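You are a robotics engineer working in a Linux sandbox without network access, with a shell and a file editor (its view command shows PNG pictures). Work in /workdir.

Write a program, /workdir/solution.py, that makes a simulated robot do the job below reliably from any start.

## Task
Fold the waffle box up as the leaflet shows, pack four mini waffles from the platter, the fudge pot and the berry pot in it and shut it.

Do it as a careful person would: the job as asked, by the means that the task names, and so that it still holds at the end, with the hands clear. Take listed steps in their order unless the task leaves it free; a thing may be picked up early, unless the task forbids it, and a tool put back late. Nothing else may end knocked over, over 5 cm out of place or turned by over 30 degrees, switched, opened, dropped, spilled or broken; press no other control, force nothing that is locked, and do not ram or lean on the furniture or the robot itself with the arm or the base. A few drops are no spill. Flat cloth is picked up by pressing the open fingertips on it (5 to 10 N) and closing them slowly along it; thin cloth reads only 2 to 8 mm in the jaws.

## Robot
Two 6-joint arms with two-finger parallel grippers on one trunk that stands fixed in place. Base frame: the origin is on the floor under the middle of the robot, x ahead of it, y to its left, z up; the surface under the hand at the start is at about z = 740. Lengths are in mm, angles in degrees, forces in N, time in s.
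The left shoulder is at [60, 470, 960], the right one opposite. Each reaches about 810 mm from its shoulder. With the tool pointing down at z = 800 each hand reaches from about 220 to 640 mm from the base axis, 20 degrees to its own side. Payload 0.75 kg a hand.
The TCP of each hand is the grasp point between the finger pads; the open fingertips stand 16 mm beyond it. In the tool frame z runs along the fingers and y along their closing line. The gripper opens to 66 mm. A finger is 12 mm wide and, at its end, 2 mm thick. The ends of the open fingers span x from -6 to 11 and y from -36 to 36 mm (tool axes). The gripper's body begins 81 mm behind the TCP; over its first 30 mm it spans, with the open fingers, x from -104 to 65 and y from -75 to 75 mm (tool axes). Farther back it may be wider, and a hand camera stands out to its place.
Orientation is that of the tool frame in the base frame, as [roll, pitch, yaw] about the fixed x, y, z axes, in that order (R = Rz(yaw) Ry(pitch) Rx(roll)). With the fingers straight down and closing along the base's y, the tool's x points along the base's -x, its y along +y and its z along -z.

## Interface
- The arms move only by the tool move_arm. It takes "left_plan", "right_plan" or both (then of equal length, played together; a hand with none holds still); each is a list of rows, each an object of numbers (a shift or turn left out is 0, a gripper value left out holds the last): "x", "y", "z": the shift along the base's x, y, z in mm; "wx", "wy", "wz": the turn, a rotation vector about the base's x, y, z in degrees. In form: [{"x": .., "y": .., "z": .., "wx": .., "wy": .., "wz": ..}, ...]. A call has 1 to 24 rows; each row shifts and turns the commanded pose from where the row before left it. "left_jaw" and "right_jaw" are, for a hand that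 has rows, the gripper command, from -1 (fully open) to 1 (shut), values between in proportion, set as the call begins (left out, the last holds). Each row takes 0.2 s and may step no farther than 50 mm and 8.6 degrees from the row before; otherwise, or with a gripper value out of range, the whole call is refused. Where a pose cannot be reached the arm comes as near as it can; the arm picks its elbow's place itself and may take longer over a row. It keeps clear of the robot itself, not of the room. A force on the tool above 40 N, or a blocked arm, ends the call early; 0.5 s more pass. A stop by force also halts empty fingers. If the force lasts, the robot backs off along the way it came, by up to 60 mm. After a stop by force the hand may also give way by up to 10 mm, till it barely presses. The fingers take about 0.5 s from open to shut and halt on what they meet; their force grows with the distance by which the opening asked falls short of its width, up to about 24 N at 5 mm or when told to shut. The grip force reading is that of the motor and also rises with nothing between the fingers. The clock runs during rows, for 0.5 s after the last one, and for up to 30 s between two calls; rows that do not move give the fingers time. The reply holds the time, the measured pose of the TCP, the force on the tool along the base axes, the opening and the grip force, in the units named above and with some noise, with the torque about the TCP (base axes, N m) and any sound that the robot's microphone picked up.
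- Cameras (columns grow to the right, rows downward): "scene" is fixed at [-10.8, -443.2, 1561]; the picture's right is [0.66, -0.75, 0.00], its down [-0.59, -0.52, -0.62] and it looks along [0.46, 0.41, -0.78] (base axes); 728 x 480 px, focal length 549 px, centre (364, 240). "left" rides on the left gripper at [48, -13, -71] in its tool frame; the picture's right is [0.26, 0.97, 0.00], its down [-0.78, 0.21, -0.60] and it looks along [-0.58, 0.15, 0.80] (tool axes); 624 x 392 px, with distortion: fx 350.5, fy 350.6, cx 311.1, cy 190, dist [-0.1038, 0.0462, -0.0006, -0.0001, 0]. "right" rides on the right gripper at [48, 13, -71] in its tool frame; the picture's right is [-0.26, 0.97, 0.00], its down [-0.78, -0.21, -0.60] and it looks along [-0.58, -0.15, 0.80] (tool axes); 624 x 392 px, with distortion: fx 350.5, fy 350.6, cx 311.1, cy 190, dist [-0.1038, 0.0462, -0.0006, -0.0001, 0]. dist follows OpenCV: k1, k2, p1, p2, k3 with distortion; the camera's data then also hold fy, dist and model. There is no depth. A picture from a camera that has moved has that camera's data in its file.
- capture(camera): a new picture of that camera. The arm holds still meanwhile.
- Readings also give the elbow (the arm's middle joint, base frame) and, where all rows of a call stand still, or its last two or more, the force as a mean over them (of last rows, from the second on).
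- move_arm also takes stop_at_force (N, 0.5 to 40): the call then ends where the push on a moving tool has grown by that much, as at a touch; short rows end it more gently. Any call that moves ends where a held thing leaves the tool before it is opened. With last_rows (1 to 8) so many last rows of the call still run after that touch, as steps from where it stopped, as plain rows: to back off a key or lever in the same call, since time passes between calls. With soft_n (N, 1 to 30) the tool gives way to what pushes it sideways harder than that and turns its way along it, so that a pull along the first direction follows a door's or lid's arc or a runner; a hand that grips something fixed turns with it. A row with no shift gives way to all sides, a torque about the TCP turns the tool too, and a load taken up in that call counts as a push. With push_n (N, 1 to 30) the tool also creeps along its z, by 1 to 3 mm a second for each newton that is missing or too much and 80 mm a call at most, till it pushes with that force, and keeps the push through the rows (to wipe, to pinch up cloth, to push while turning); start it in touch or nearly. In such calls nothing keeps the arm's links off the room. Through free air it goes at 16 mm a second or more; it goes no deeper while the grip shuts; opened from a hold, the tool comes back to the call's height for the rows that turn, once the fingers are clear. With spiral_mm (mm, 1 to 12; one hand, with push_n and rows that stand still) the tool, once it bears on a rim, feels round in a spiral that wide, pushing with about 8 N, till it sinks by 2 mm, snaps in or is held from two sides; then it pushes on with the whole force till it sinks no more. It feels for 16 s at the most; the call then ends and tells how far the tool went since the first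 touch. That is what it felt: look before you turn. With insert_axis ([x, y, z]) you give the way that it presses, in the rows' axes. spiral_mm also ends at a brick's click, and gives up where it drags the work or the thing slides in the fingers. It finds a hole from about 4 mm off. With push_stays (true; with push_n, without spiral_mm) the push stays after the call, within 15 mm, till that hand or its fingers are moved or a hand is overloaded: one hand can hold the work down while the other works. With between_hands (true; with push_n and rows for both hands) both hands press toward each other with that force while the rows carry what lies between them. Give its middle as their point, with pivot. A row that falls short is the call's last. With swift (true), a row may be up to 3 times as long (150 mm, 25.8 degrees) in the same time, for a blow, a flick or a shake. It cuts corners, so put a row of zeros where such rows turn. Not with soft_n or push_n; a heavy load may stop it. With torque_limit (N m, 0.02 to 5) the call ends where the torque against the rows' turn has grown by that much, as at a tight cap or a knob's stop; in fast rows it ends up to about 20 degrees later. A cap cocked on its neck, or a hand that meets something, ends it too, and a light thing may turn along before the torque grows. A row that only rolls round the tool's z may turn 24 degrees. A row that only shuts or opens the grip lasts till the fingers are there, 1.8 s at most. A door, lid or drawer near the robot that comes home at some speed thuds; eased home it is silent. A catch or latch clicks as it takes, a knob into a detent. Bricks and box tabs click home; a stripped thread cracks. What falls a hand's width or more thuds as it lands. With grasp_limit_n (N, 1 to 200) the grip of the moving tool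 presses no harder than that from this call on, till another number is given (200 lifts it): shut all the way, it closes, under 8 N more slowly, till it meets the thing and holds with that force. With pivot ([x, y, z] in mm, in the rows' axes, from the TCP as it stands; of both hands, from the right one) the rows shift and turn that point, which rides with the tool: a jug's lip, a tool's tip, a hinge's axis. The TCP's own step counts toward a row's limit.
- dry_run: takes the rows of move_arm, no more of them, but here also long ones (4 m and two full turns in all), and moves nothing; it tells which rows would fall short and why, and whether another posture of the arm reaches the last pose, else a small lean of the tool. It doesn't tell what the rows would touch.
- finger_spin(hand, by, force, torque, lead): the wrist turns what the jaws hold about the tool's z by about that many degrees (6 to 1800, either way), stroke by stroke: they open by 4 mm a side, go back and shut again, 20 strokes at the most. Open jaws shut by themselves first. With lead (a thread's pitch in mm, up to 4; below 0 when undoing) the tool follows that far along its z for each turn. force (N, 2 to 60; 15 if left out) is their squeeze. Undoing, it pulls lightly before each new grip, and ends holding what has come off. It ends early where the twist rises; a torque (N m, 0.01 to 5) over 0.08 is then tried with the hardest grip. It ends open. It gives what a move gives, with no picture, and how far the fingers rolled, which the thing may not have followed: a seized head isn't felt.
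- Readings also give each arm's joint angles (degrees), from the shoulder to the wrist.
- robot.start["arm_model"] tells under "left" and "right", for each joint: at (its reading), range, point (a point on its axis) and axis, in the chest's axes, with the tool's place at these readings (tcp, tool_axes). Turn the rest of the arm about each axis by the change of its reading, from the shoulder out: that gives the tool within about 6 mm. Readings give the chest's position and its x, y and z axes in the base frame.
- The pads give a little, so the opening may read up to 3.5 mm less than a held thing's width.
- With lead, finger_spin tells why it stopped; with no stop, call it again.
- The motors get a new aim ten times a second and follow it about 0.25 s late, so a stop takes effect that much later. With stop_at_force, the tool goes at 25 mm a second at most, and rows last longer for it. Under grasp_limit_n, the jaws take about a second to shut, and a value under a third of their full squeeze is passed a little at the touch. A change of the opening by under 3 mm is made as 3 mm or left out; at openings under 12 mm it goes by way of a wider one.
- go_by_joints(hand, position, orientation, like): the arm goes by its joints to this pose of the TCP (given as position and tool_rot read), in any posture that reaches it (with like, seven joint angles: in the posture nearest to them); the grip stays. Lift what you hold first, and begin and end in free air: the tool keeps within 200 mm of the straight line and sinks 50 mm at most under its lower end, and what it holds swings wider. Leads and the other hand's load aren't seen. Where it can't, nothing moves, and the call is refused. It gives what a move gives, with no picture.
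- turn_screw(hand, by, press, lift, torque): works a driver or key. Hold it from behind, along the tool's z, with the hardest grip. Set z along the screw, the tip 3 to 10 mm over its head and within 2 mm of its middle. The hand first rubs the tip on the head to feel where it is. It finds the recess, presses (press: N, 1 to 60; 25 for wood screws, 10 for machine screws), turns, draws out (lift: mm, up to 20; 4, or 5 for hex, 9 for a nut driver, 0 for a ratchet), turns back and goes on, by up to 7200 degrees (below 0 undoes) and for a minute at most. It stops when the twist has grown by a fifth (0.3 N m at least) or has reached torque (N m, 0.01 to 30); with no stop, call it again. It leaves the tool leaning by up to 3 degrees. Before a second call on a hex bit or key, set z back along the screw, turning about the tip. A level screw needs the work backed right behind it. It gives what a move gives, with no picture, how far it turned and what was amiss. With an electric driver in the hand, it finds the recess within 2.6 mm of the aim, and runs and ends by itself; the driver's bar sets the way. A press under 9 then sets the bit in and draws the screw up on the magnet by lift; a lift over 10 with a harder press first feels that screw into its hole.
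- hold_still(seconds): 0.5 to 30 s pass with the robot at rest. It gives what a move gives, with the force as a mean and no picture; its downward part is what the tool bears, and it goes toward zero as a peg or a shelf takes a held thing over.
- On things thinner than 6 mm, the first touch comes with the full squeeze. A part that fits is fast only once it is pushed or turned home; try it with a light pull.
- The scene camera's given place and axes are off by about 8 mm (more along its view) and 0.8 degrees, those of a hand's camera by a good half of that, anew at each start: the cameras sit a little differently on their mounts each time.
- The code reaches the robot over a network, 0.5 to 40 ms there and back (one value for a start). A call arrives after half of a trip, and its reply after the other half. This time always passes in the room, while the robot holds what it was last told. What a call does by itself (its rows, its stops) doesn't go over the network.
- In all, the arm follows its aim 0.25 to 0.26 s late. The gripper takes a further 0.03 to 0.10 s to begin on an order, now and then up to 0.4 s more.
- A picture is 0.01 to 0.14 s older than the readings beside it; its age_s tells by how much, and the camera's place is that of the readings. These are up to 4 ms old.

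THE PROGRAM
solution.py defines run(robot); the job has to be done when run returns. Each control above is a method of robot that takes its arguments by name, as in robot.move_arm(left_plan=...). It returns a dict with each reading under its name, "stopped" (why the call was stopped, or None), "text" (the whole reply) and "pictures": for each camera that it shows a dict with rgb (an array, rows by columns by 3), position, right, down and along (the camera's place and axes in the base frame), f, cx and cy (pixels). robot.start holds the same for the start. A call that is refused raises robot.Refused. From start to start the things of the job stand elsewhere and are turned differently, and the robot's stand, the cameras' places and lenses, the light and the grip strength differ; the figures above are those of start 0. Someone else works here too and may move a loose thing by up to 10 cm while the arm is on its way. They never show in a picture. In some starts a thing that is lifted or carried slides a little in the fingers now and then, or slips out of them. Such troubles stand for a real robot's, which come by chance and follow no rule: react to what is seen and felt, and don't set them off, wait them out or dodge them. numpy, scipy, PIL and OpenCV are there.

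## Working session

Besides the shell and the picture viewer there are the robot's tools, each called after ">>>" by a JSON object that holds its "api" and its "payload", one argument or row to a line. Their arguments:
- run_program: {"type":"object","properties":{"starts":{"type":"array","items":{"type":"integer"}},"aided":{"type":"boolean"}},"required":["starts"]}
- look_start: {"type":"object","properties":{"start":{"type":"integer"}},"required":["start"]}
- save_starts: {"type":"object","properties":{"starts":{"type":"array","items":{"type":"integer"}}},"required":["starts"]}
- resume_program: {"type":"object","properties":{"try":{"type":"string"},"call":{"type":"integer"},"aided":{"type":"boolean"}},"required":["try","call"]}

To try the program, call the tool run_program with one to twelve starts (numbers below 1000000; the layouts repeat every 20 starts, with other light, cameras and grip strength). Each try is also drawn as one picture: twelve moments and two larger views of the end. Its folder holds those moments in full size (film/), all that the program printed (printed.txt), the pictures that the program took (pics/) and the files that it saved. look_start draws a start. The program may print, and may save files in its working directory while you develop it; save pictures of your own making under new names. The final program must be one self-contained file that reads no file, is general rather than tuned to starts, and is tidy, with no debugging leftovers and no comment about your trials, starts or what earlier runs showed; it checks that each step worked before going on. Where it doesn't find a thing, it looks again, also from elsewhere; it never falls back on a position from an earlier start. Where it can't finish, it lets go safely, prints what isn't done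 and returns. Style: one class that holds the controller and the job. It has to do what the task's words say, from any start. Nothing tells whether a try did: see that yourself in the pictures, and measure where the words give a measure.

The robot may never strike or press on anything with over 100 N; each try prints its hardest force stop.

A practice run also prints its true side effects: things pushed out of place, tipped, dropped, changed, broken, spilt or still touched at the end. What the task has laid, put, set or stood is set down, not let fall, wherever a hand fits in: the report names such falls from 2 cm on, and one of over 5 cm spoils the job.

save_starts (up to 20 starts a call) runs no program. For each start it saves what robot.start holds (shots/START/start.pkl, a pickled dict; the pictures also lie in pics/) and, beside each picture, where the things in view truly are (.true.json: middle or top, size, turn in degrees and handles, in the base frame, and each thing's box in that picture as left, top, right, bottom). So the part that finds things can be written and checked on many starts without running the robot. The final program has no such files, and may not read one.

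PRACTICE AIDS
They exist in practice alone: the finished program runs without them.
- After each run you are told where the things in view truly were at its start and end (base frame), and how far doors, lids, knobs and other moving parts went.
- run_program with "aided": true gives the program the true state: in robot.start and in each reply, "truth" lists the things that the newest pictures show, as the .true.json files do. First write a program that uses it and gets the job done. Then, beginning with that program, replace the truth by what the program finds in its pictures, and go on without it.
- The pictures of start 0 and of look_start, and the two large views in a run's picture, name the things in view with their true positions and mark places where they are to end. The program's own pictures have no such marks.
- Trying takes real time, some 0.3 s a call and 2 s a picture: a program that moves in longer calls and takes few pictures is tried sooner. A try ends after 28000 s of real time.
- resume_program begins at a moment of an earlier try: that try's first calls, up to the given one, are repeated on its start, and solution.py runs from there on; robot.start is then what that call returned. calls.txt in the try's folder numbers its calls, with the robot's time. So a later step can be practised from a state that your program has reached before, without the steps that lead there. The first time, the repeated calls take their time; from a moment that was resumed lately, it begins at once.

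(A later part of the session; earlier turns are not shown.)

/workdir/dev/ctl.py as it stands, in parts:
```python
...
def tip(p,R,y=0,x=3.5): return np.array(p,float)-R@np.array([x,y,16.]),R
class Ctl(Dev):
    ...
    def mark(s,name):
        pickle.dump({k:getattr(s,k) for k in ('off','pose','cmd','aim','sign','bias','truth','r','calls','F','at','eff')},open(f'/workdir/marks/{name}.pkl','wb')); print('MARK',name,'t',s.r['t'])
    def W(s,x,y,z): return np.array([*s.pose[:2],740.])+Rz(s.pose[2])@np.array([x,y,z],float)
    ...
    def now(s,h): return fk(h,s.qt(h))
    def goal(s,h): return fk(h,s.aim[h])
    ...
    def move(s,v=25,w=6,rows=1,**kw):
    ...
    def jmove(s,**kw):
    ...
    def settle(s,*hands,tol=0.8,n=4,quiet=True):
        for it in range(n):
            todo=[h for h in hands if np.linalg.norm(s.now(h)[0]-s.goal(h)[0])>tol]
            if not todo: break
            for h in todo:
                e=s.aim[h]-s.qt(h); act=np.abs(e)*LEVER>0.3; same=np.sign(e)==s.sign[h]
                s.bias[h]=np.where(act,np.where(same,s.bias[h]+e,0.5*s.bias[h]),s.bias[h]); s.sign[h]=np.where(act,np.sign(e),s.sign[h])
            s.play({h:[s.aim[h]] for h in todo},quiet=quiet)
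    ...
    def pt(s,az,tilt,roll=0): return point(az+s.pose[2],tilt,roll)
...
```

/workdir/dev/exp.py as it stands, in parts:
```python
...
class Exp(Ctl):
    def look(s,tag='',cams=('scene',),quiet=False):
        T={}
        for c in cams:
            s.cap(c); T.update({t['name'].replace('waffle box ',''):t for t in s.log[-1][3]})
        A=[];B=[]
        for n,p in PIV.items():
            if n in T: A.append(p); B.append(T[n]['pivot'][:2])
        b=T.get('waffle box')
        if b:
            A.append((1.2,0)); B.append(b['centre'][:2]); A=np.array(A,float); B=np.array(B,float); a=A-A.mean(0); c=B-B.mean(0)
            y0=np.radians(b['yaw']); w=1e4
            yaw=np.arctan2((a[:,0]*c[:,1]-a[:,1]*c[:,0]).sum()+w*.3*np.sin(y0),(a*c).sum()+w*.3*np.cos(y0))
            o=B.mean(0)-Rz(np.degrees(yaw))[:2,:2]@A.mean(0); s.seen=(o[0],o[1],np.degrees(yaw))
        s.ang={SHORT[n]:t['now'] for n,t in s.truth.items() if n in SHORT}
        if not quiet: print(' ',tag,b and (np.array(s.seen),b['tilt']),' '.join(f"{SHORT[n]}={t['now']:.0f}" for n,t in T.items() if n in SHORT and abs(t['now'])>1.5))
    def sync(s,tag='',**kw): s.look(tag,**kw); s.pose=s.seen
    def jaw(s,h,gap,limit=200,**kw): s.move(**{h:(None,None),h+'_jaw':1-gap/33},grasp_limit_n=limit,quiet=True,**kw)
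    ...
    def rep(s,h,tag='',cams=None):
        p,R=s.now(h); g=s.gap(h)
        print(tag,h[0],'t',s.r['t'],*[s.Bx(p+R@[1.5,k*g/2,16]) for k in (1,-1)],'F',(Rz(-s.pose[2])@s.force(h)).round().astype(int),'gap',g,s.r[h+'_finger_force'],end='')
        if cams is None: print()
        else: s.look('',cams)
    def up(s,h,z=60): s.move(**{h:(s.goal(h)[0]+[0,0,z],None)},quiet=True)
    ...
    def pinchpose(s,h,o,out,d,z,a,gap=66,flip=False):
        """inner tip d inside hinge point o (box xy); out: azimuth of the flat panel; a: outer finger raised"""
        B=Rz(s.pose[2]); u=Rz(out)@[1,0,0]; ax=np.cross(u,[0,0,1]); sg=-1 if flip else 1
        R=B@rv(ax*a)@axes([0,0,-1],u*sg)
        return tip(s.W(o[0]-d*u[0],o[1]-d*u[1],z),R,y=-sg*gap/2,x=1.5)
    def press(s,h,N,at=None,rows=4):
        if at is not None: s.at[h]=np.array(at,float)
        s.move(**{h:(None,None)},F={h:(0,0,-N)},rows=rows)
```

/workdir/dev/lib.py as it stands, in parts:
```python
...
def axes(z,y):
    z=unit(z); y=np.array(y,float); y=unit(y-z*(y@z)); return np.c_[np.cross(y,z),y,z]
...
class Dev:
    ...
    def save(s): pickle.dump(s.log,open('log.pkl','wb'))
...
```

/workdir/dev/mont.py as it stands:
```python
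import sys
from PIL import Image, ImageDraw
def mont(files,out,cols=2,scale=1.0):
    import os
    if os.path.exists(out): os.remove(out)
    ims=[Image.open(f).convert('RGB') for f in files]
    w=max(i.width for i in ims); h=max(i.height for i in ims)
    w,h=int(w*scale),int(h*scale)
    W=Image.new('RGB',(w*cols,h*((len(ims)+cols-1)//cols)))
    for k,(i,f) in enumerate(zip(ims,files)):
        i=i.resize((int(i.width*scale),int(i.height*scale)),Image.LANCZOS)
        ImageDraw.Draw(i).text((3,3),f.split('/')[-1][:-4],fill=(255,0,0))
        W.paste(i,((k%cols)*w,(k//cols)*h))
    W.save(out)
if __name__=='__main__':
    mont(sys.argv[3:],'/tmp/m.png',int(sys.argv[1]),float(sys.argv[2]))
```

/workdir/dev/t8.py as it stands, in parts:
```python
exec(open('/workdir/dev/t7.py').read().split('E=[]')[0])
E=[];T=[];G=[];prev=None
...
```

View /tmp/m.png

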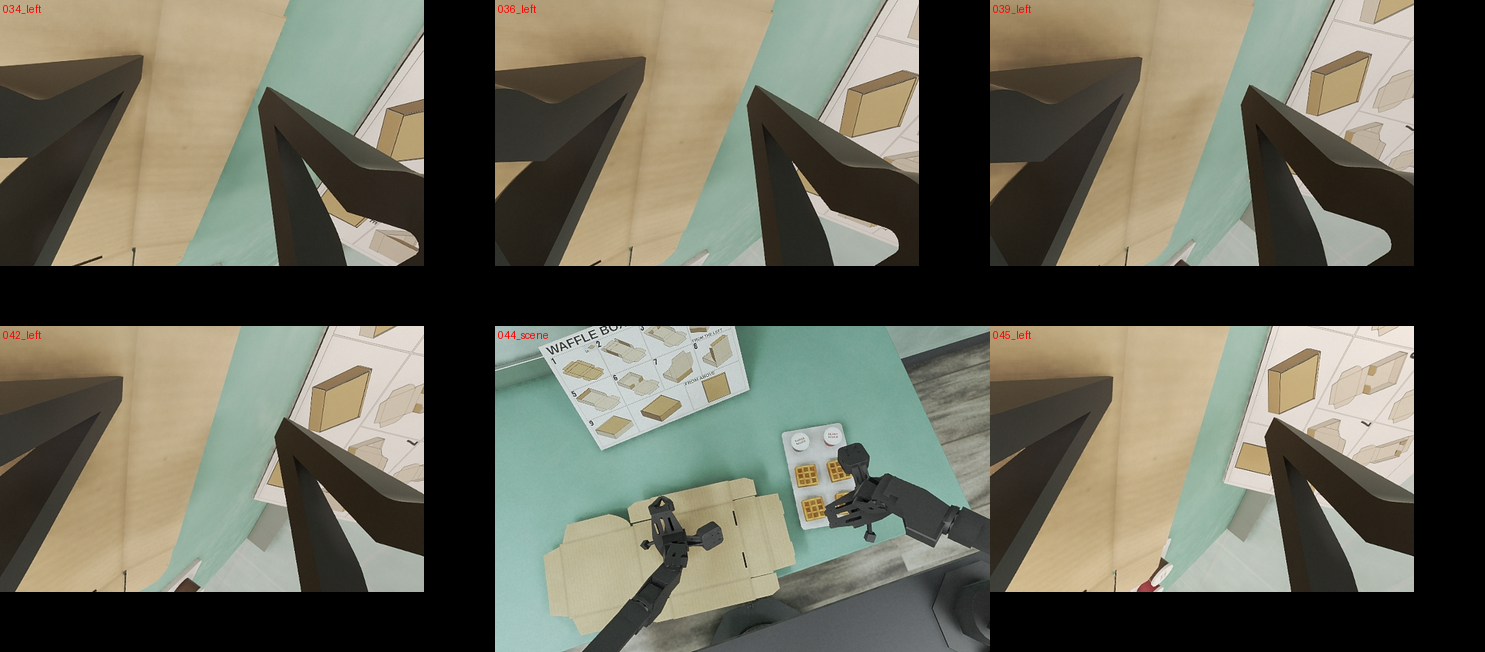

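```bash
cd /workdir && tail -12 runs/025_start3/calls.txt && cp marks/d.pkl marks/stuck.pkl && cat > solution.py <<'EOF'
import sys; sys.path.insert(0,'/workdir/dev')
from exp import *
def run(robot):
    d=Exp(robot,'/workdir/marks/stuck.pkl'); h='left'
    def st(tag):
        d.rep(h,tag); d.look('',('scene','left'),quiet=True); b=d.truth['waffle box']; print('   ',b['centre'],b['yaw'],b['tilt'],d.ang['F'])
    st('0')
    d.jmove(right=tip(d.W(110,-130,45),d.pt(110,55,0)),right_jaw=-1); d.cap('right')
    robot.hold_still(seconds=3); st('wait')
    d.jaw(h,50); st('jaw50'); d.cap('right')
    d.jaw(h,66); st('jaw66')
    p,R=d.goal(h); d.move(left=(p,rv([0,15,0])@R)); st('turn')
    d.save()
EOF
```

```text
29 35.7 s move_arm
30 35.7 s capture
31 36.7 s move_arm
32 36.7 s capture
33 37.6 s move_arm
34 37.6 s capture
35 39.0 s move_arm
36 39.9 s move_arm
37 39.9 s capture
38 41.1 s move_arm
39 41.1 s capture
40 41.1 s capture
```

>>> {"api": "resume_program", "payload": {
  "try": "025_start3",
  "call": 40,
  "aided": true
}}

```text
start 3: the program ran to its end; ended at 52 s after 17 calls; force stops 0; side effects: none; picture: runs/026_start3/film.png
truly, at the start (base frame, mm): waffle box middle [473.0, 55.0, 741.0], turned -14.0 degrees; mini waffle middle [399.0, -221.0, 758.0], turned -96.0 degrees; waffle box inside top [473.0, 56.0, 743.0], turned -14.0 degrees; mini waffle middle [387.0, -305.0, 758.0], turned -101.0 degrees; mini waffle middle [472.0, -317.0, 758.0], turned -95.0 degrees; mini waffle middle [484.0, -234.0, 758.0], turned -100.0 degrees; fudge pot middle [569.0, -246.0, 764.0], turned -89.0 degrees; berry pot middle [557.0, -329.0, 764.0], turned -109.0 degrees; waffle box left side middle [359.0, 84.0, 741.0], turned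 to 0.0 degrees (shut 90.0, open 0.0); waffle box left front ear middle [329.0, -35.0, 741.0], turned to -0.0 degrees (shut 90.0, open 0.0); platter middle [477.0, -275.0, 744.0], turned -98.0 degrees; waffle box front wall middle [442.0, -64.0, 741.0], turned to -0.0 degrees (shut 90.0, open 0.0); waffle box wall top middle [435.0, -92.0, 741.0], turned to -0.0 degrees (shut 90.0, open 0.0); waffle box inner wall middle [428.0, -119.0, 741.0], turned to 0.0 degrees (shut 90.0, open 0.0); waffle box left back ear middle [389.0, 202.0, 741.0], turned to 0.0 degrees (shut 90.0, open 0.0); waffle box back wall middle [503.0, 173.0, 741.0], turned to -0.0 degrees (shut 90.0, open 0.0)
truly, at the end (base frame, mm): waffle box middle [398.0, 74.0, 742.0], turned -6.0 degrees; mini waffle middle [399.0, -221.0, 758.0], turned -96.0 degrees; waffle box inside top [398.0, 76.0, 743.0], turned -6.0 degrees; mini waffle middle [387.0, -305.0, 758.0], turned -101.0 degrees; mini waffle middle [472.0, -317.0, 758.0], turned -95.0 degrees; mini waffle middle [484.0, -234.0, 758.0], turned -100.0 degrees; fudge pot middle [569.0, -246.0, 764.0], turned -89.0 degrees; berry pot middle [557.0, -329.0, 764.0], turned -109.0 degrees; waffle box right front ear middle [501.0, -60.0, 746.0], turned to -1.0 degrees (shut 90.0, open 0.0); waffle box right side middle [514.0, 62.0, 746.0], turned to 10.1 degrees (shut 90.0, open 0.0); waffle box right back ear middle [527.0, 183.0, 746.0], turned to -0.3 degrees (shut 90.0, open 0.0); waffle box wall top middle [382.0, -76.0, 742.0], turned to -0.0 degrees (shut 90.0, open 0.0); waffle box front wall middle [385.0, -48.0, 742.0], turned to -0.2 degrees (shut 90.0, open 0.0); waffle box inner wall middle [379.0, -105.0, 742.0], turned to 0.1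 degrees (shut 90.0, open 0.0); waffle box back wall middle [411.0, 196.0, 742.0], turned to -0.2 degrees (shut 90.0, open 0.0); platter middle [477.0, -275.0, 744.0], turned -98.0 degrees
truly, parts that move: waffle box left side turns from 90 (shut) to 0 (open) degrees: 0 at the start, 0 to 0.1 on the way, 0 at the end; waffle box left front ear turns from 90 (shut) to 0 (open) degrees: -0 at the start, -0 to -0 on the way, 0 at the end; waffle box front wall turns from 90 (shut) to 0 (open) degrees: -0 at the start, -6.8 to 0.3 on the way, -0.2 at the end; waffle box wall top turns from 90 (shut) to 0 (open) degrees: -0 at the start, -0 to 0.2 on the way, -0 at the end; waffle box inner wall turns from 90 (shut) to 0 (open) degrees: 0 at the start, 0 to 0.1 on the way, 0.1 at the end; waffle box left back ear turns from 90 (shut) to 0 (open) degrees: 0 at the start, 0 to 0 on the way, 0 at the end; waffle box back wall turns from 90 (shut) to 0 (open) degrees: -0 at the start, -3.8 to 0.1 on the way, -0.2 at the end; waffle box left lid wing turns from 90 (shut) to 0 (open) degrees: 0 at the start, 0 to 0.2 on the way, 0.2 at the end
0 l t 41.1 [128.7  62.1 109.5] [86.3 61.8 58.9] F [ 4 -3 -3] gap 66.1 0.0
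    [390.0, 66.0, 797.0] -5.0 1 12.3
wait l t 45.4 [129.2  66.3 108.3] [86.2 67.5 58.1] F [ 0  1 -4] gap 66.1 0.1
    [391.0, 73.0, 788.0] -6.0 4 9.9
jaw50 l t 49.9 [121.9  63.4 103.9] [89.7 63.4 65.8] F [ 0  0 -2] gap 49.9 0.1
    [398.0, 74.0, 742.0] -6.0 0 10.1
jaw66 l t 50.9 [127.2  63.2 110.4] [84.4 63.2 59.9] F [ 1 -1 -3] gap 66.1 0.1
    [398.0, 74.0, 742.0] -6.0 0 10.1
turn l t 52.1 [131.2  62.4 101.7] [77.2 61.5 63.7] F [-2  2  0] gap 66.1 0.0
    [398.0, 74.0, 742.0] -6.0 0 10.1
```

```bash
cd /workdir && R=$(ls -d runs/* | tail -1) && python3 dev/mont.py 2 1 $(ls $R/pics/*right.png | tail -2)
```

```text
(no output)
```

View /tmp/m.png

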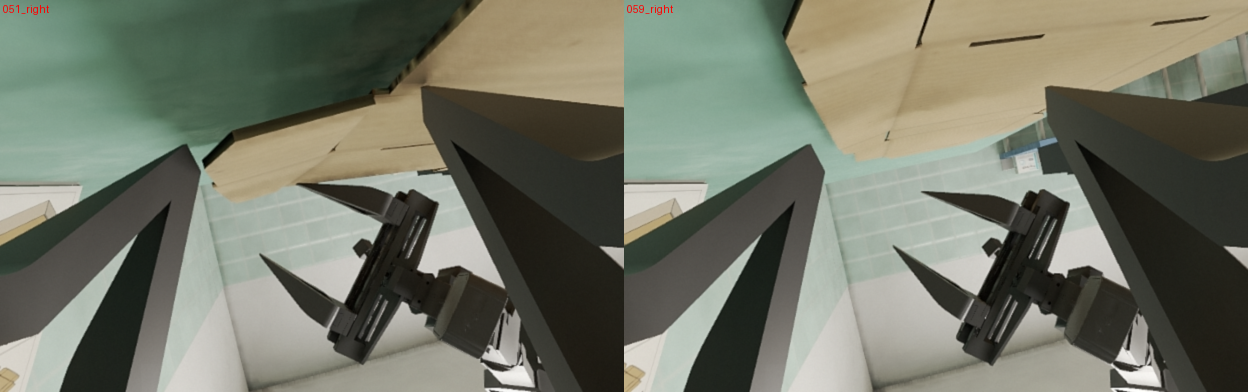

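```bash
cd /workdir && grep -n capture runs/025_start3/calls.txt | head -4 && cat > solution.py <<'EOF'
import sys; sys.path.insert(0,'/workdir/dev')
from exp import *
def run(robot):
    d=Exp(robot,'/workdir/marks/c.pkl'); h='left'
    for dd,A,N,op in ((50,50,20,0),(50,50,20,1),(50,35,25,0),(50,35,25,1),(50,0,28,1),(8,35,20,1),(8,50,20,0),(8,50,20,1)):
        P=lambda z,gap=44: d.pinchpose(h,(91.7,60),0,dd,z,A-0.001 if A else 2,gap)
        d.move(left=P(30),left_jaw=1-44/33); d.settle(h); d.move(left=P(5),v=5); d.press(h,N,at=(1.5,-22,16)); d.rep(h,(dd,A,N,op))
        d.press(h,0)
        if op: d.jaw(h,66); d.rep(h,'   open')
        d.up(h,18); d.sync('',cams=('left',),quiet=True); z=d.truth['waffle box']['centre'][2]; print('   z',z)
        if z>745:
            d.jaw(h,30); d.sync('',cams=('left',),quiet=True); print('   z after closing',d.truth['waffle box']['centre'][2])
    d.save()
EOF
```

```text
11:11 15.7 s capture
14:14 20.5 s capture
15:15 20.5 s capture
22:22 26.3 s capture
```

>>> {"api": "resume_program", "payload": {
  "try": "025_start3",
  "call": 15,
  "aided": true
}}

```text
start 3: the program ran to its end; ended at 95 s after 80 calls; force stops 0; side effects: wx box is still touched; picture: runs/027_start3/film.png
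truly, at the start (base frame, mm): waffle box middle [473.0, 55.0, 741.0], turned -14.0 degrees; mini waffle middle [399.0, -221.0, 758.0], turned -96.0 degrees; waffle box inside top [473.0, 56.0, 743.0], turned -14.0 degrees; mini waffle middle [387.0, -305.0, 758.0], turned -101.0 degrees; mini waffle middle [472.0, -317.0, 758.0], turned -95.0 degrees; mini waffle middle [484.0, -234.0, 758.0], turned -100.0 degrees; fudge pot middle [569.0, -246.0, 764.0], turned -89.0 degrees; berry pot middle [557.0, -329.0, 764.0], turned -109.0 degrees; waffle box left side middle [359.0, 84.0, 741.0], turned to 0.0 degrees (shut 90.0, open 0.0); waffle box left front ear middle [329.0, -35.0, 741.0], turned to -0.0 degrees (shut 90.0, open 0.0); platter middle [477.0, -275.0, 744.0], turned -98.0 degrees; waffle box front wall middle [442.0, -64.0, 741.0], turned to -0.0 degrees (shut 90.0, open 0.0); waffle box wall top middle [435.0, -92.0, 741.0], turned to -0.0 degrees (shut 90.0, open 0.0); waffle box inner wall middle [428.0, -119.0, 741.0], turned to 0.0 degrees (shut 90.0, open 0.0); waffle box left back ear middle [389.0, 202.0, 741.0], turned to 0.0 degrees (shut 90.0, open 0.0); waffle box back wall middle [503.0, 173.0, 741.0], turned to -0.0 degrees (shut 90.0, open 0.0)
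truly, at the end (base frame, mm): waffle box middle [402.0, 70.0, 768.0], turned -6.0 degrees; mini waffle middle [399.0, -221.0, 758.0], turned -96.0 degrees; mini waffle middle [387.0, -305.0, 758.0], turned -101.0 degrees; mini waffle middle [472.0, -317.0, 758.0], turned -95.0 degrees; mini waffle middle [484.0, -234.0, 758.0], turned -100.0 degrees; fudge pot middle [569.0, -246.0, 764.0], turned -89.0 degrees; berry pot middle [557.0, -329.0, 764.0], turned -109.0 degrees; waffle box right side middle [518.0, 58.0, 763.0], turned to 0.8 degrees (shut 90.0, open 0.0); waffle box right back ear middle [531.0, 179.0, 763.0], turned to 0.4 degrees (shut 90.0, open 0.0); waffle box back wall middle [414.0, 191.0, 767.0], turned to -3.2 degrees (shut 90.0, open 0.0); waffle box right front ear middle [506.0, -64.0, 763.0], turned to 0.8 degrees (shut 90.0, open 0.0); waffle box right lid wing middle [532.0, 300.0, 752.0], turned to 0.3 degrees (shut 90.0, open 0.0); waffle box front wall middle [390.0, -52.0, 768.0], turned to 0.2 degrees (shut 90.0, open 0.0); waffle box lid middle [426.0, 307.0, 757.0], turned to -2.3 degrees (shut 90.0, open 0.0); waffle box left side middle [285.0, 81.0, 773.0], turned to 0.0 degrees (shut 90.0, open 0.0); waffle box left back ear middle [298.0, 202.0, 774.0], turned to 0.9 degrees (shut 90.0, open 0.0)
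truly, parts that move: waffle box left side turns from 90 (shut) to 0 (open) degrees: 0 at the start, 0 to 0.1 on the way, 0 at the end; waffle box left front ear turns from 90 (shut) to 0 (open) degrees: -0 at the start, -0 to -0 on the way, 0 at the end; waffle box front wall turns from 90 (shut) to 0 (open) degrees: -0 at the start, -0 to 0.2 on the way, 0.2 at the end; waffle box wall top turns from 90 (shut) to 0 (open) degrees: -0 at the start, -0 to 0.2 on the way, 0.2 at the end; waffle box inner wall turns from 90 (shut) to 0 (open) degrees: 0 at the start, 0 to 0.1 on the way, 0.1 at the end; waffle box left back ear turns from 90 (shut) to 0 (open) degrees: 0 at the start, 0 to 1 on the way, 0.9 at the end; waffle box back wall turns from 90 (shut) to 0 (open) degrees: -0 at the start, -3.3 to 0.1 on the way, -3.2 at the end; waffle box left lid wing turns from 90 (shut) to 0 (open) degrees: 0 at the start, 0 to 0.2 on the way, 0.2 at the end
(50, 50, 20, 0) l t 26.7 [68.5 61.2 35.1] [42.4 60.9  4. ] F [ 0 -1 25] gap 40.6 0.1
   z 762.0
   z after closing 768.0
(50, 50, 20, 1) l t 37.1 [67.5 59.2 35.4] [40.8 59.2  4. ] F [ 3 -2 19] gap 41.2 0.0
   open l t 39.4 [81.4 57.9 55.5] [40.2 57.9  4.2] F [-1  1  0] gap 65.8 0.2
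   z 750.0
   z after closing 766.0
(50, 35, 25, 0) l t 46.0 [76.3 58.1 27.4] [42.9 57.8  4.3] F [ 4 -1 24] gap 40.6 0.1
   z 741.0
(50, 35, 25, 1) l t 54.9 [76.5 58.4 27.5] [43.1 58.1  4.4] F [ 3 -3 26] gap 40.6 0.0
   open l t 57.1 [91.2 56.3 43.8] [37.6 56.4  5.1] F [ 1 -1 -1] gap 66.1 0.2
   z 741.0
(50, 0, 28, 1) l t 62.9 [86.1 59.7  4.9] [42.  59.5  3.4] F [ 0  1 33] gap 44.1 0.6
   open l t 65.2 [97.6 60.2  7.9] [31.5 59.6  5.4] F [ 6 -4 -2] gap 66.1 0.0
   z 741.0
(8, 35, 20, 1) l t 73.8 [120.6  61.2  28.2] [86.6 60.6  4.4] F [ 4 -3 21] gap 41.5 0.0
   open l t 76.0 [135.1  60.3  44. ] [81.4 59.5  5.4] F [ 3 -3 -2] gap 66.1 0.0
   z 741.0
(8, 50, 20, 0) l t 83.8 [109.3  59.1  35.5] [83.  59.   4.2] F [ 5 -2 20] gap 40.9 0.1
   z 759.0
   z after closing 765.0
(8, 50, 20, 1) l t 91.4 [110.4  60.5  35.2] [84.1 60.4  3.9] F [ 5 -4 19] gap 40.9 0.0
   open l t 93.6 [123.4  61.1  55.9] [81.8 60.9  4.5] F [ 1 -2 -2] gap 66.1 0.1
   z 753.0
   z after closing 768.0
```

```bash
cd /workdir
cp marks/c.pkl marks/c025.pkl
cat > solution.py <<'EOF'
import sys; sys.path.insert(0,'/workdir/dev')
from exp import *
def run(robot):
    d=Exp(robot,'/workdir/marks/c025.pkl'); h='left'
    def low(R,gap):
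        c=[np.array([x,y,16]) for x in (-6,8.5) for y in (-gap/2-2,gap/2+2)]
        z=np.array([(R@v)[2] for v in c]); return np.mean([v for v,k in zip(c,z) if k<z.min()+.1],0)
    def trial(R,gap,N,tag):
        at=low(R,gap); P=lambda x,z:(d.W(x,60,z)-R@at,R)
        d.jmove(left=P(-15,40),left_jaw=1-gap/33); d.move(left=P(-15,10)); d.move(left=P(-15,3),v=4); d.press(h,N,at=at)
        out=[]
        for x in (20,-15):
            d.look(quiet=True); b0=np.array(d.seen); p0=d.now(h)[0]
            d.move(left=P(x,3),v=6); F=d.r['left_contact_force']; d.look(quiet=True)
            out+=[(d.now(h)[0]-p0)[0].round(1),(np.array(d.seen)-b0)[0].round(1),np.array(F),'|']
        print(tag,*out,'z',(d.now(h)[0]+d.now(h)[1]@at)[2].round(1)); d.press(h,0); d.up(h,35)
    cases=[(d.pt(-90,0,0),66,'vert open'),(d.pt(-90,15,0),66,'tilt +x'),(d.pt(90,-0,180)@Ry(15),66,'a'),(d.pt(-90,0,0)@Ry(-15),66,'b'),(d.pt(-90,0,0)@Rx(15),66,'one finger')]
    for R,g,t in cases: trial(R,g,15,(t,low(R,g)))
    RR=d.pt(80,30,0); d.jmove(right=tip(d.W(0,-40,40),RR,x=8),right_jaw=-1); d.move(right=tip(d.W(0,-40,10),RR,x=8)); d.move(right=tip(d.W(0,-40,3),RR,x=8),v=4); d.press('right',24,at=(8,0,16)); d.rep('right')
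    for R,g,t in cases: trial(R,g,8,(t,low(R,g)))
    d.save()
EOF
```

```text
(no output)
```

>>> {"api": "resume_program", "payload": {
  "try": "025_start3",
  "call": 15,
  "aided": true
}}

```text
start 3: the program ran to its end; ended at 127 s after 124 calls; force stops 2, the hardest at 40 N; side effects: none; picture: runs/028_start3/film.png
truly, at the start (base frame, mm): waffle box middle [473.0, 55.0, 741.0], turned -14.0 degrees; mini waffle middle [399.0, -221.0, 758.0], turned -96.0 degrees; waffle box inside top [473.0, 56.0, 743.0], turned -14.0 degrees; mini waffle middle [387.0, -305.0, 758.0], turned -101.0 degrees; mini waffle middle [472.0, -317.0, 758.0], turned -95.0 degrees; mini waffle middle [484.0, -234.0, 758.0], turned -100.0 degrees; fudge pot middle [569.0, -246.0, 764.0], turned -89.0 degrees; berry pot middle [557.0, -329.0, 764.0], turned -109.0 degrees; waffle box left side middle [359.0, 84.0, 741.0], turned to 0.0 degrees (shut 90.0, open 0.0); waffle box left front ear middle [329.0, -35.0, 741.0], turned to -0.0 degrees (shut 90.0, open 0.0); platter middle [477.0, -275.0, 744.0], turned -98.0 degrees; waffle box front wall middle [442.0, -64.0, 741.0], turned to -0.0 degrees (shut 90.0, open 0.0); waffle box wall top middle [435.0, -92.0, 741.0], turned to -0.0 degrees (shut 90.0, open 0.0); waffle box inner wall middle [428.0, -119.0, 741.0], turned to 0.0 degrees (shut 90.0, open 0.0); waffle box left back ear middle [389.0, 202.0, 741.0], turned to 0.0 degrees (shut 90.0, open 0.0); waffle box back wall middle [503.0, 173.0, 741.0], turned to -0.0 degrees (shut 90.0, open 0.0)
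truly, at the end (base frame, mm): waffle box middle [452.0, 39.0, 741.0], turned -8.0 degrees; mini waffle middle [399.0, -221.0, 758.0], turned -96.0 degrees; waffle box inside top [452.0, 40.0, 743.0], turned -8.0 degrees; mini waffle middle [387.0, -305.0, 758.0], turned -101.0 degrees; mini waffle middle [472.0, -317.0, 758.0], turned -95.0 degrees; mini waffle middle [484.0, -234.0, 758.0], turned -100.0 degrees; fudge pot middle [569.0, -246.0, 764.0], turned -89.0 degrees; berry pot middle [557.0, -329.0, 764.0], turned -109.0 degrees; waffle box left side middle [336.0, 54.0, 742.0], turned to 0.0 degrees (shut 90.0, open 0.0); waffle box left back ear middle [352.0, 175.0, 742.0], turned to 0.4 degrees (shut 90.0, open 0.0); waffle box front wall middle [436.0, -83.0, 742.0], turned to 0.1 degrees (shut 90.0, open 0.0); waffle box left front ear middle [320.0, -67.0, 742.0], turned to 0.3 degrees (shut 90.0, open 0.0); waffle box wall top middle [432.0, -111.0, 742.0], turned to -0.1 degrees (shut 90.0, open 0.0); waffle box back wall middle [468.0, 160.0, 741.0], turned to -0.0 degrees (shut 90.0, open 0.0); waffle box right side middle [568.0, 23.0, 742.0], turned to 0.5 degrees (shut 90.0, open 0.0); waffle box inner wall middle [428.0, -139.0, 742.0], turned to 0.0 degrees (shut 90.0, open 0.0)
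truly, parts that move: waffle box left side turns from 90 (shut) to 0 (open) degrees: 0 at the start, 0 to 0.4 on the way, 0 at the end; waffle box left front ear turns from 90 (shut) to 0 (open) degrees: -0 at the start, -0 to 0.5 on the way, 0.3 at the end; waffle box front wall turns from 90 (shut) to 0 (open) degrees: -0 at the start, -0 to 0.9 on the way, 0.1 at the end; waffle box wall top turns from 90 (shut) to 0 (open) degrees: -0 at the start, -0.1 to 0.2 on the way, -0.1 at the end; waffle box inner wall turns from 90 (shut) to 0 (open) degrees: 0 at the start, 0 to 0 on the way, 0 at the end; waffle box left back ear turns from 90 (shut) to 0 (open) degrees: 0 at the start, 0 to 0.4 on the way, 0.4 at the end; waffle box back wall turns from 90 (shut) to 0 (open) degrees: -0 at the start, -0 to 0.4 on the way, -0 at the end; waffle box right side turns from 90 (shut) to 0 (open) degrees: 0.1 at the start, 0.1 to 0.5 on the way, 0.5 at the end
  NOTE stopped in row 6 (left hand) the force on the tool passed its limit at 40 N (the readings are from after the stop); the commanded pose is now the measured one
('vert open', array([ 1.2,  0. , 16. ])) 12.7 12.0 [0.1 0.  4.6] | -12.2 -6.2 [ 4.  -4.6 -0.7] | z 743.7
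('tilt +x', array([ 8.5,  0. , 16. ])) 22.7 20.6 [-11.5   5.5  23.6] | -16.6 -14.0 [ 5.6 -3.4 11. ] | z 744.0
('a', array([-6.,  0., 16.])) 24.7 23.8 [-11.1   5.2  24.1] | -17.6 -14.8 [ 7.1 -4.9  9.9] | z 742.8
('b', array([ 8.5,  0. , 16. ])) 22.5 20.2 [-10.8   6.2  24.8] | -13.8 -12.8 [ 7.6 -3.  11.4] | z 743.9
('one finger', array([ 1.2, 35. , 16. ])) 22.1 21.0 [-11.9   5.5  24.6] | -16.9 -13.7 [ 7.9 -4.3  9. ] | z 743.2
 r t 78.1 [-23.2 -15.5  29.4] [ 41.4 -28.3  30.2] F [-1 -2 37] gap 65.8 0.0
  NOTE stopped in row 6 (left hand) the force on the tool passed its limit at 40 N (the readings are from after the stop) (hand on the other arm); the commanded pose is now the measured one
('vert open', array([ 1.2,  0. , 16. ])) 16.1 14.2 [ 5.7 -5.5  4.5] | -7.5 -6.0 [ 8.2 -6.8 -0.2] | z 743.7
('tilt +x', array([ 8.5,  0. , 16. ])) 22.9 19.2 [-15.3   7.9  22.3] | -14.4 -11.2 [ 8.5 -7.5  5.9] | z 743.8
  NOTE left hand out of reach, approached as far as the arm can row 4 (row 4: the arm would meet the other arm; short by 4.0 mm and 7.0 degrees)
  NOTE left hand out of reach, approached as far as the arm can row 1 (row 1: the arm would meet the other arm; short by 17.0 mm and 0.0 degrees)
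  NOTE left hand out of reach, approached as far as the arm can row 1 (row 1: the arm would meet the other arm; short by 3.0 mm and 0.0 degrees)
  NOTE left hand out of reach, approached as far as the arm can row 2 (row 2: the arm would meet the other arm; short by 5.0 mm and 0.0 degrees)
('a', array([-6.,  0., 16.])) 3.3 0.0 [-5.6  5.2 -1.4] | -30.3 0.0 [ 2.7 -2.9 -1.5] | z 764.0
('b', array([ 8.5,  0. , 16. ])) 33.5 0.0 [-3.8  2.8  1.6] | -33.7 0.0 [ 3.7 -3.  -2.5] | z 760.7
('one finger', array([ 1.2, 35. , 16. ])) 31.2 0.0 [-5.6  3.4  1.8] | -29.4 0.0 [ 4.1 -3.6 -2.9] | z 761.2
```

```bash
cd /workdir && cat >> dev/exp.py <<'EOF'
    def hold(s,h,x,y,R,N=20,gap=66,z=3):
        c=[np.array([a,b,16]) for a in (-6,8.5) for b in (-gap/2-2,gap/2+2)]
        k=np.array([(R@v)[2] for v in c]); at=np.mean([v for v,u in zip(c,k) if u<k.min()+.1],0)
        P=lambda dz:(s.W(x,y,z+dz)-R@at,R)
        s.jmove(**{h:P(65),h+'_jaw':1-gap/33}); s.move(**{h:P(8)}); s.move(**{h:P(0)},v=4); s.press(h,N,at=at)
    def V(s,*v): return Rz(s.pose[2])@np.array(v,float)
EOF
cat > solution.py <<'EOF'
import sys; sys.path.insert(0,'/workdir/dev')
from exp import *
def run(robot):
    d=Exp(robot,'/workdir/marks/c025.pkl'); h='left'
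    R=Rz(d.pose[2])@Rx(-8)@Ry(8)@axes([0,0,-1],[-1,0,0]); at=np.array([1.5,-33,16]); d.at[h]=at
    P=lambda x,z:(d.W(x,65,z)-R@at,R)
    print(R[:,2]*100)
    d.jmove(left=P(147,50)); d.hold('right',-5,-10,d.pt(80,30,0),22); d.rep('right'); d.sync()
    d.move(left=P(147,10)); d.settle(h); d.move(left=P(146,1),v=3); d.rep(h,'down',['left'])
    N=9
    d.move(left=P(142.5,1),F={h:d.V(-N,0,0),'right':d.V(N*.4,0,-22)},right=(None,None),rows=5); d.rep(h,'push',['left']); d.rep('right')
    def arc(a): a=np.radians(a); return P(91.7+51*np.cos(a),1+51*np.sin(a))
    for a in (8,20,32,45):
        d.move(left=arc(a),F={h:d.V(-N,0,4)},v=5); d.rep(h,a,['left'])
    for x in (110,95,80,70):
        d.move(left=P(x,38),F={h:d.V(-7,0,0)},v=5); d.rep(h,x,['left'])
    d.move(left=P(125,38),F={h:d.V(0,0,0),'right':d.V(0,0,-22)},right=(None,None),v=8); d.rep(h,'rel',['left'])
    d.mark('d')
    d.save()
EOF
```

```text
(no output)
```

>>> {"api": "resume_program", "payload": {
  "try": "025_start3",
  "call": 15,
  "aided": true
}}

```text
start 3: the program ran to its end; ended at 51 s after 33 calls; force stops 0; side effects: wx box is still touched; picture: runs/029_start3/film.png
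truly, at the start (base frame, mm): waffle box middle [473.0, 55.0, 741.0], turned -14.0 degrees; mini waffle middle [399.0, -221.0, 758.0], turned -96.0 degrees; waffle box inside top [473.0, 56.0, 743.0], turned -14.0 degrees; mini waffle middle [387.0, -305.0, 758.0], turned -101.0 degrees; mini waffle middle [472.0, -317.0, 758.0], turned -95.0 degrees; mini waffle middle [484.0, -234.0, 758.0], turned -100.0 degrees; fudge pot middle [569.0, -246.0, 764.0], turned -89.0 degrees; berry pot middle [557.0, -329.0, 764.0], turned -109.0 degrees; waffle box left side middle [359.0, 84.0, 741.0], turned to 0.0 degrees (shut 90.0, open 0.0); waffle box left front ear middle [329.0, -35.0, 741.0], turned to -0.0 degrees (shut 90.0, open 0.0); platter middle [477.0, -275.0, 744.0], turned -98.0 degrees; waffle box front wall middle [442.0, -64.0, 741.0], turned to -0.0 degrees (shut 90.0, open 0.0); waffle box wall top middle [435.0, -92.0, 741.0], turned to -0.0 degrees (shut 90.0, open 0.0); waffle box inner wall middle [428.0, -119.0, 741.0], turned to 0.0 degrees (shut 90.0, open 0.0); waffle box left back ear middle [389.0, 202.0, 741.0], turned to 0.0 degrees (shut 90.0, open 0.0); waffle box back wall middle [503.0, 173.0, 741.0], turned to -0.0 degrees (shut 90.0, open 0.0)
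truly, at the end (base frame, mm): waffle box middle [398.0, 68.0, 741.0], turned -5.0 degrees; mini waffle middle [399.0, -221.0, 758.0], turned -96.0 degrees; waffle box inside top [398.0, 69.0, 743.0], turned -5.0 degrees; mini waffle middle [387.0, -305.0, 758.0], turned -101.0 degrees; mini waffle middle [472.0, -317.0, 758.0], turned -95.0 degrees; mini waffle middle [484.0, -234.0, 758.0], turned -100.0 degrees; fudge pot middle [569.0, -246.0, 764.0], turned -89.0 degrees; berry pot middle [557.0, -329.0, 764.0], turned -109.0 degrees; waffle box right back ear middle [525.0, 179.0, 742.0], turned to 0.1 degrees (shut 90.0, open 0.0); waffle box right side middle [515.0, 58.0, 741.0], turned to 0.0 degrees (shut 90.0, open 0.0); waffle box front wall middle [388.0, -54.0, 742.0], turned to 0.0 degrees (shut 90.0, open 0.0); waffle box left side middle [281.0, 77.0, 742.0], turned to 0.1 degrees (shut 90.0, open 0.0); waffle box back wall middle [408.0, 189.0, 741.0], turned to 0.0 degrees (shut 90.0, open 0.0); waffle box wall top middle [386.0, -83.0, 742.0], turned to 0.2 degrees (shut 90.0, open 0.0); waffle box left front ear middle [271.0, -45.0, 742.0], turned to 0.0 degrees (shut 90.0, open 0.0); waffle box right front ear middle [505.0, -64.0, 742.0], turned to 0.1 degrees (shut 90.0, open 0.0)
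truly, parts that move: waffle box left side turns from 90 (shut) to 0 (open) degrees: 0 at the start, 0 to 0.1 on the way, 0.1 at the end; waffle box left front ear turns from 90 (shut) to 0 (open) degrees: -0 at the start, -0 to -0 on the way, 0 at the end; waffle box front wall turns from 90 (shut) to 0 (open) degrees: -0 at the start, -0 to -0 on the way, 0 at the end; waffle box wall top turns from 90 (shut) to 0 (open) degrees: -0 at the start, -0 to 0.2 on the way, 0.2 at the end; waffle box inner wall turns from 90 (shut) to 0 (open) degrees: 0 at the start, 0 to 0 on the way, 0 at the end; waffle box left back ear turns from 90 (shut) to 0 (open) degrees: 0 at the start, 0 to 0 on the way, 0 at the end; waffle box back wall turns from 90 (shut) to 0 (open) degrees: -0 at the start, -0 to -0 on the way, 0 at the end; waffle box right side turns from 90 (shut) to 0 (open) degrees: 0.1 at the start, -0 to 0.1 on the way, 0 at the end
[-15.  -12.6 -98.1]
 r t 32.8 [-35.7   4.6   8.5] [28.8 -6.9  8.6] F [ 3  4 26] gap 65.5 0.1
   (array([398.4,  67.8,  -5. ]), 0) 
down l t 37.9 [81.1 65.1 11.6] [146.6  64.3   2.7] F [-1  0  1] gap 66.1 0.1   (array([398.4,  67.8,  -5. ]), 0) 
push l t 39.5 [76.5 63.4 10.9] [141.9  62.5   1.7] F [14 -4 -1] gap 66.1 0.0   (array([397.8,  67.6,  -4.7]), 0) 
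 r t 39.5 [-37.    2.8   8.6] [27.6 -8.1  8.8] F [-1  4 16] gap 65.5 0.1
8 l t 40.5 [62.4 47.1 21.8] [127.6  43.9  11.3] F [ 8 -5 -4] gap 66.1 0.2   (array([397.8,  67.6,  -4.7]), 0) 
20 l t 41.6 [58.1 49.9 28.4] [123.3  47.1  17.7] F [ 9 -5 -3] gap 66.1 0.0   (array([397.8,  67.6,  -4.7]), 0) 
32 l t 42.8 [55.9 51.1 37. ] [121.1  48.4  26.5] F [ 6 -3 -2] gap 66.1 0.0   (array([397.8,  67.6,  -4.7]), 0) 
45 l t 44.1 [48.8 50.8 46.8] [114.   47.9  36.3] F [ 9 -4 -2] gap 66.1 0.1   (array([397.8,  67.6,  -4.7]), 0) 
110 l t 45.5 [30.1 56.7 42.7] [95.3 54.6 32. ] F [ 7 -4 -2] gap 66.1 0.1   (array([397.8,  67.6,  -4.7]), 0) 
95 l t 46.6 [15.  57.5 42. ] [80.2 55.2 31. ] F [ 7 -5 -3] gap 66.1 0.0   (array([397.8,  67.6,  -4.7]), 0) 
80 l t 47.8 [ 1.7 57.3 42.8] [66.8 55.1 31.9] F [ 6 -3 -3] gap 66.1 0.0   (array([397.8,  67.6,  -4.7]), 0) 
70 l t 48.8 [-8.7 57.7 43.9] [56.4 55.4 33.1] F [ 6 -4 -3] gap 66.1 0.0   (array([397.8,  67.6,  -4.7]), 0) 
rel l t 50.7 [59.5 67.1 47.4] [125.   65.9  38. ] F [-6  3  1] gap 66.1 0.1   (array([397.8,  67.6,  -4.7]), 0) 
MARK d t 50.7
```

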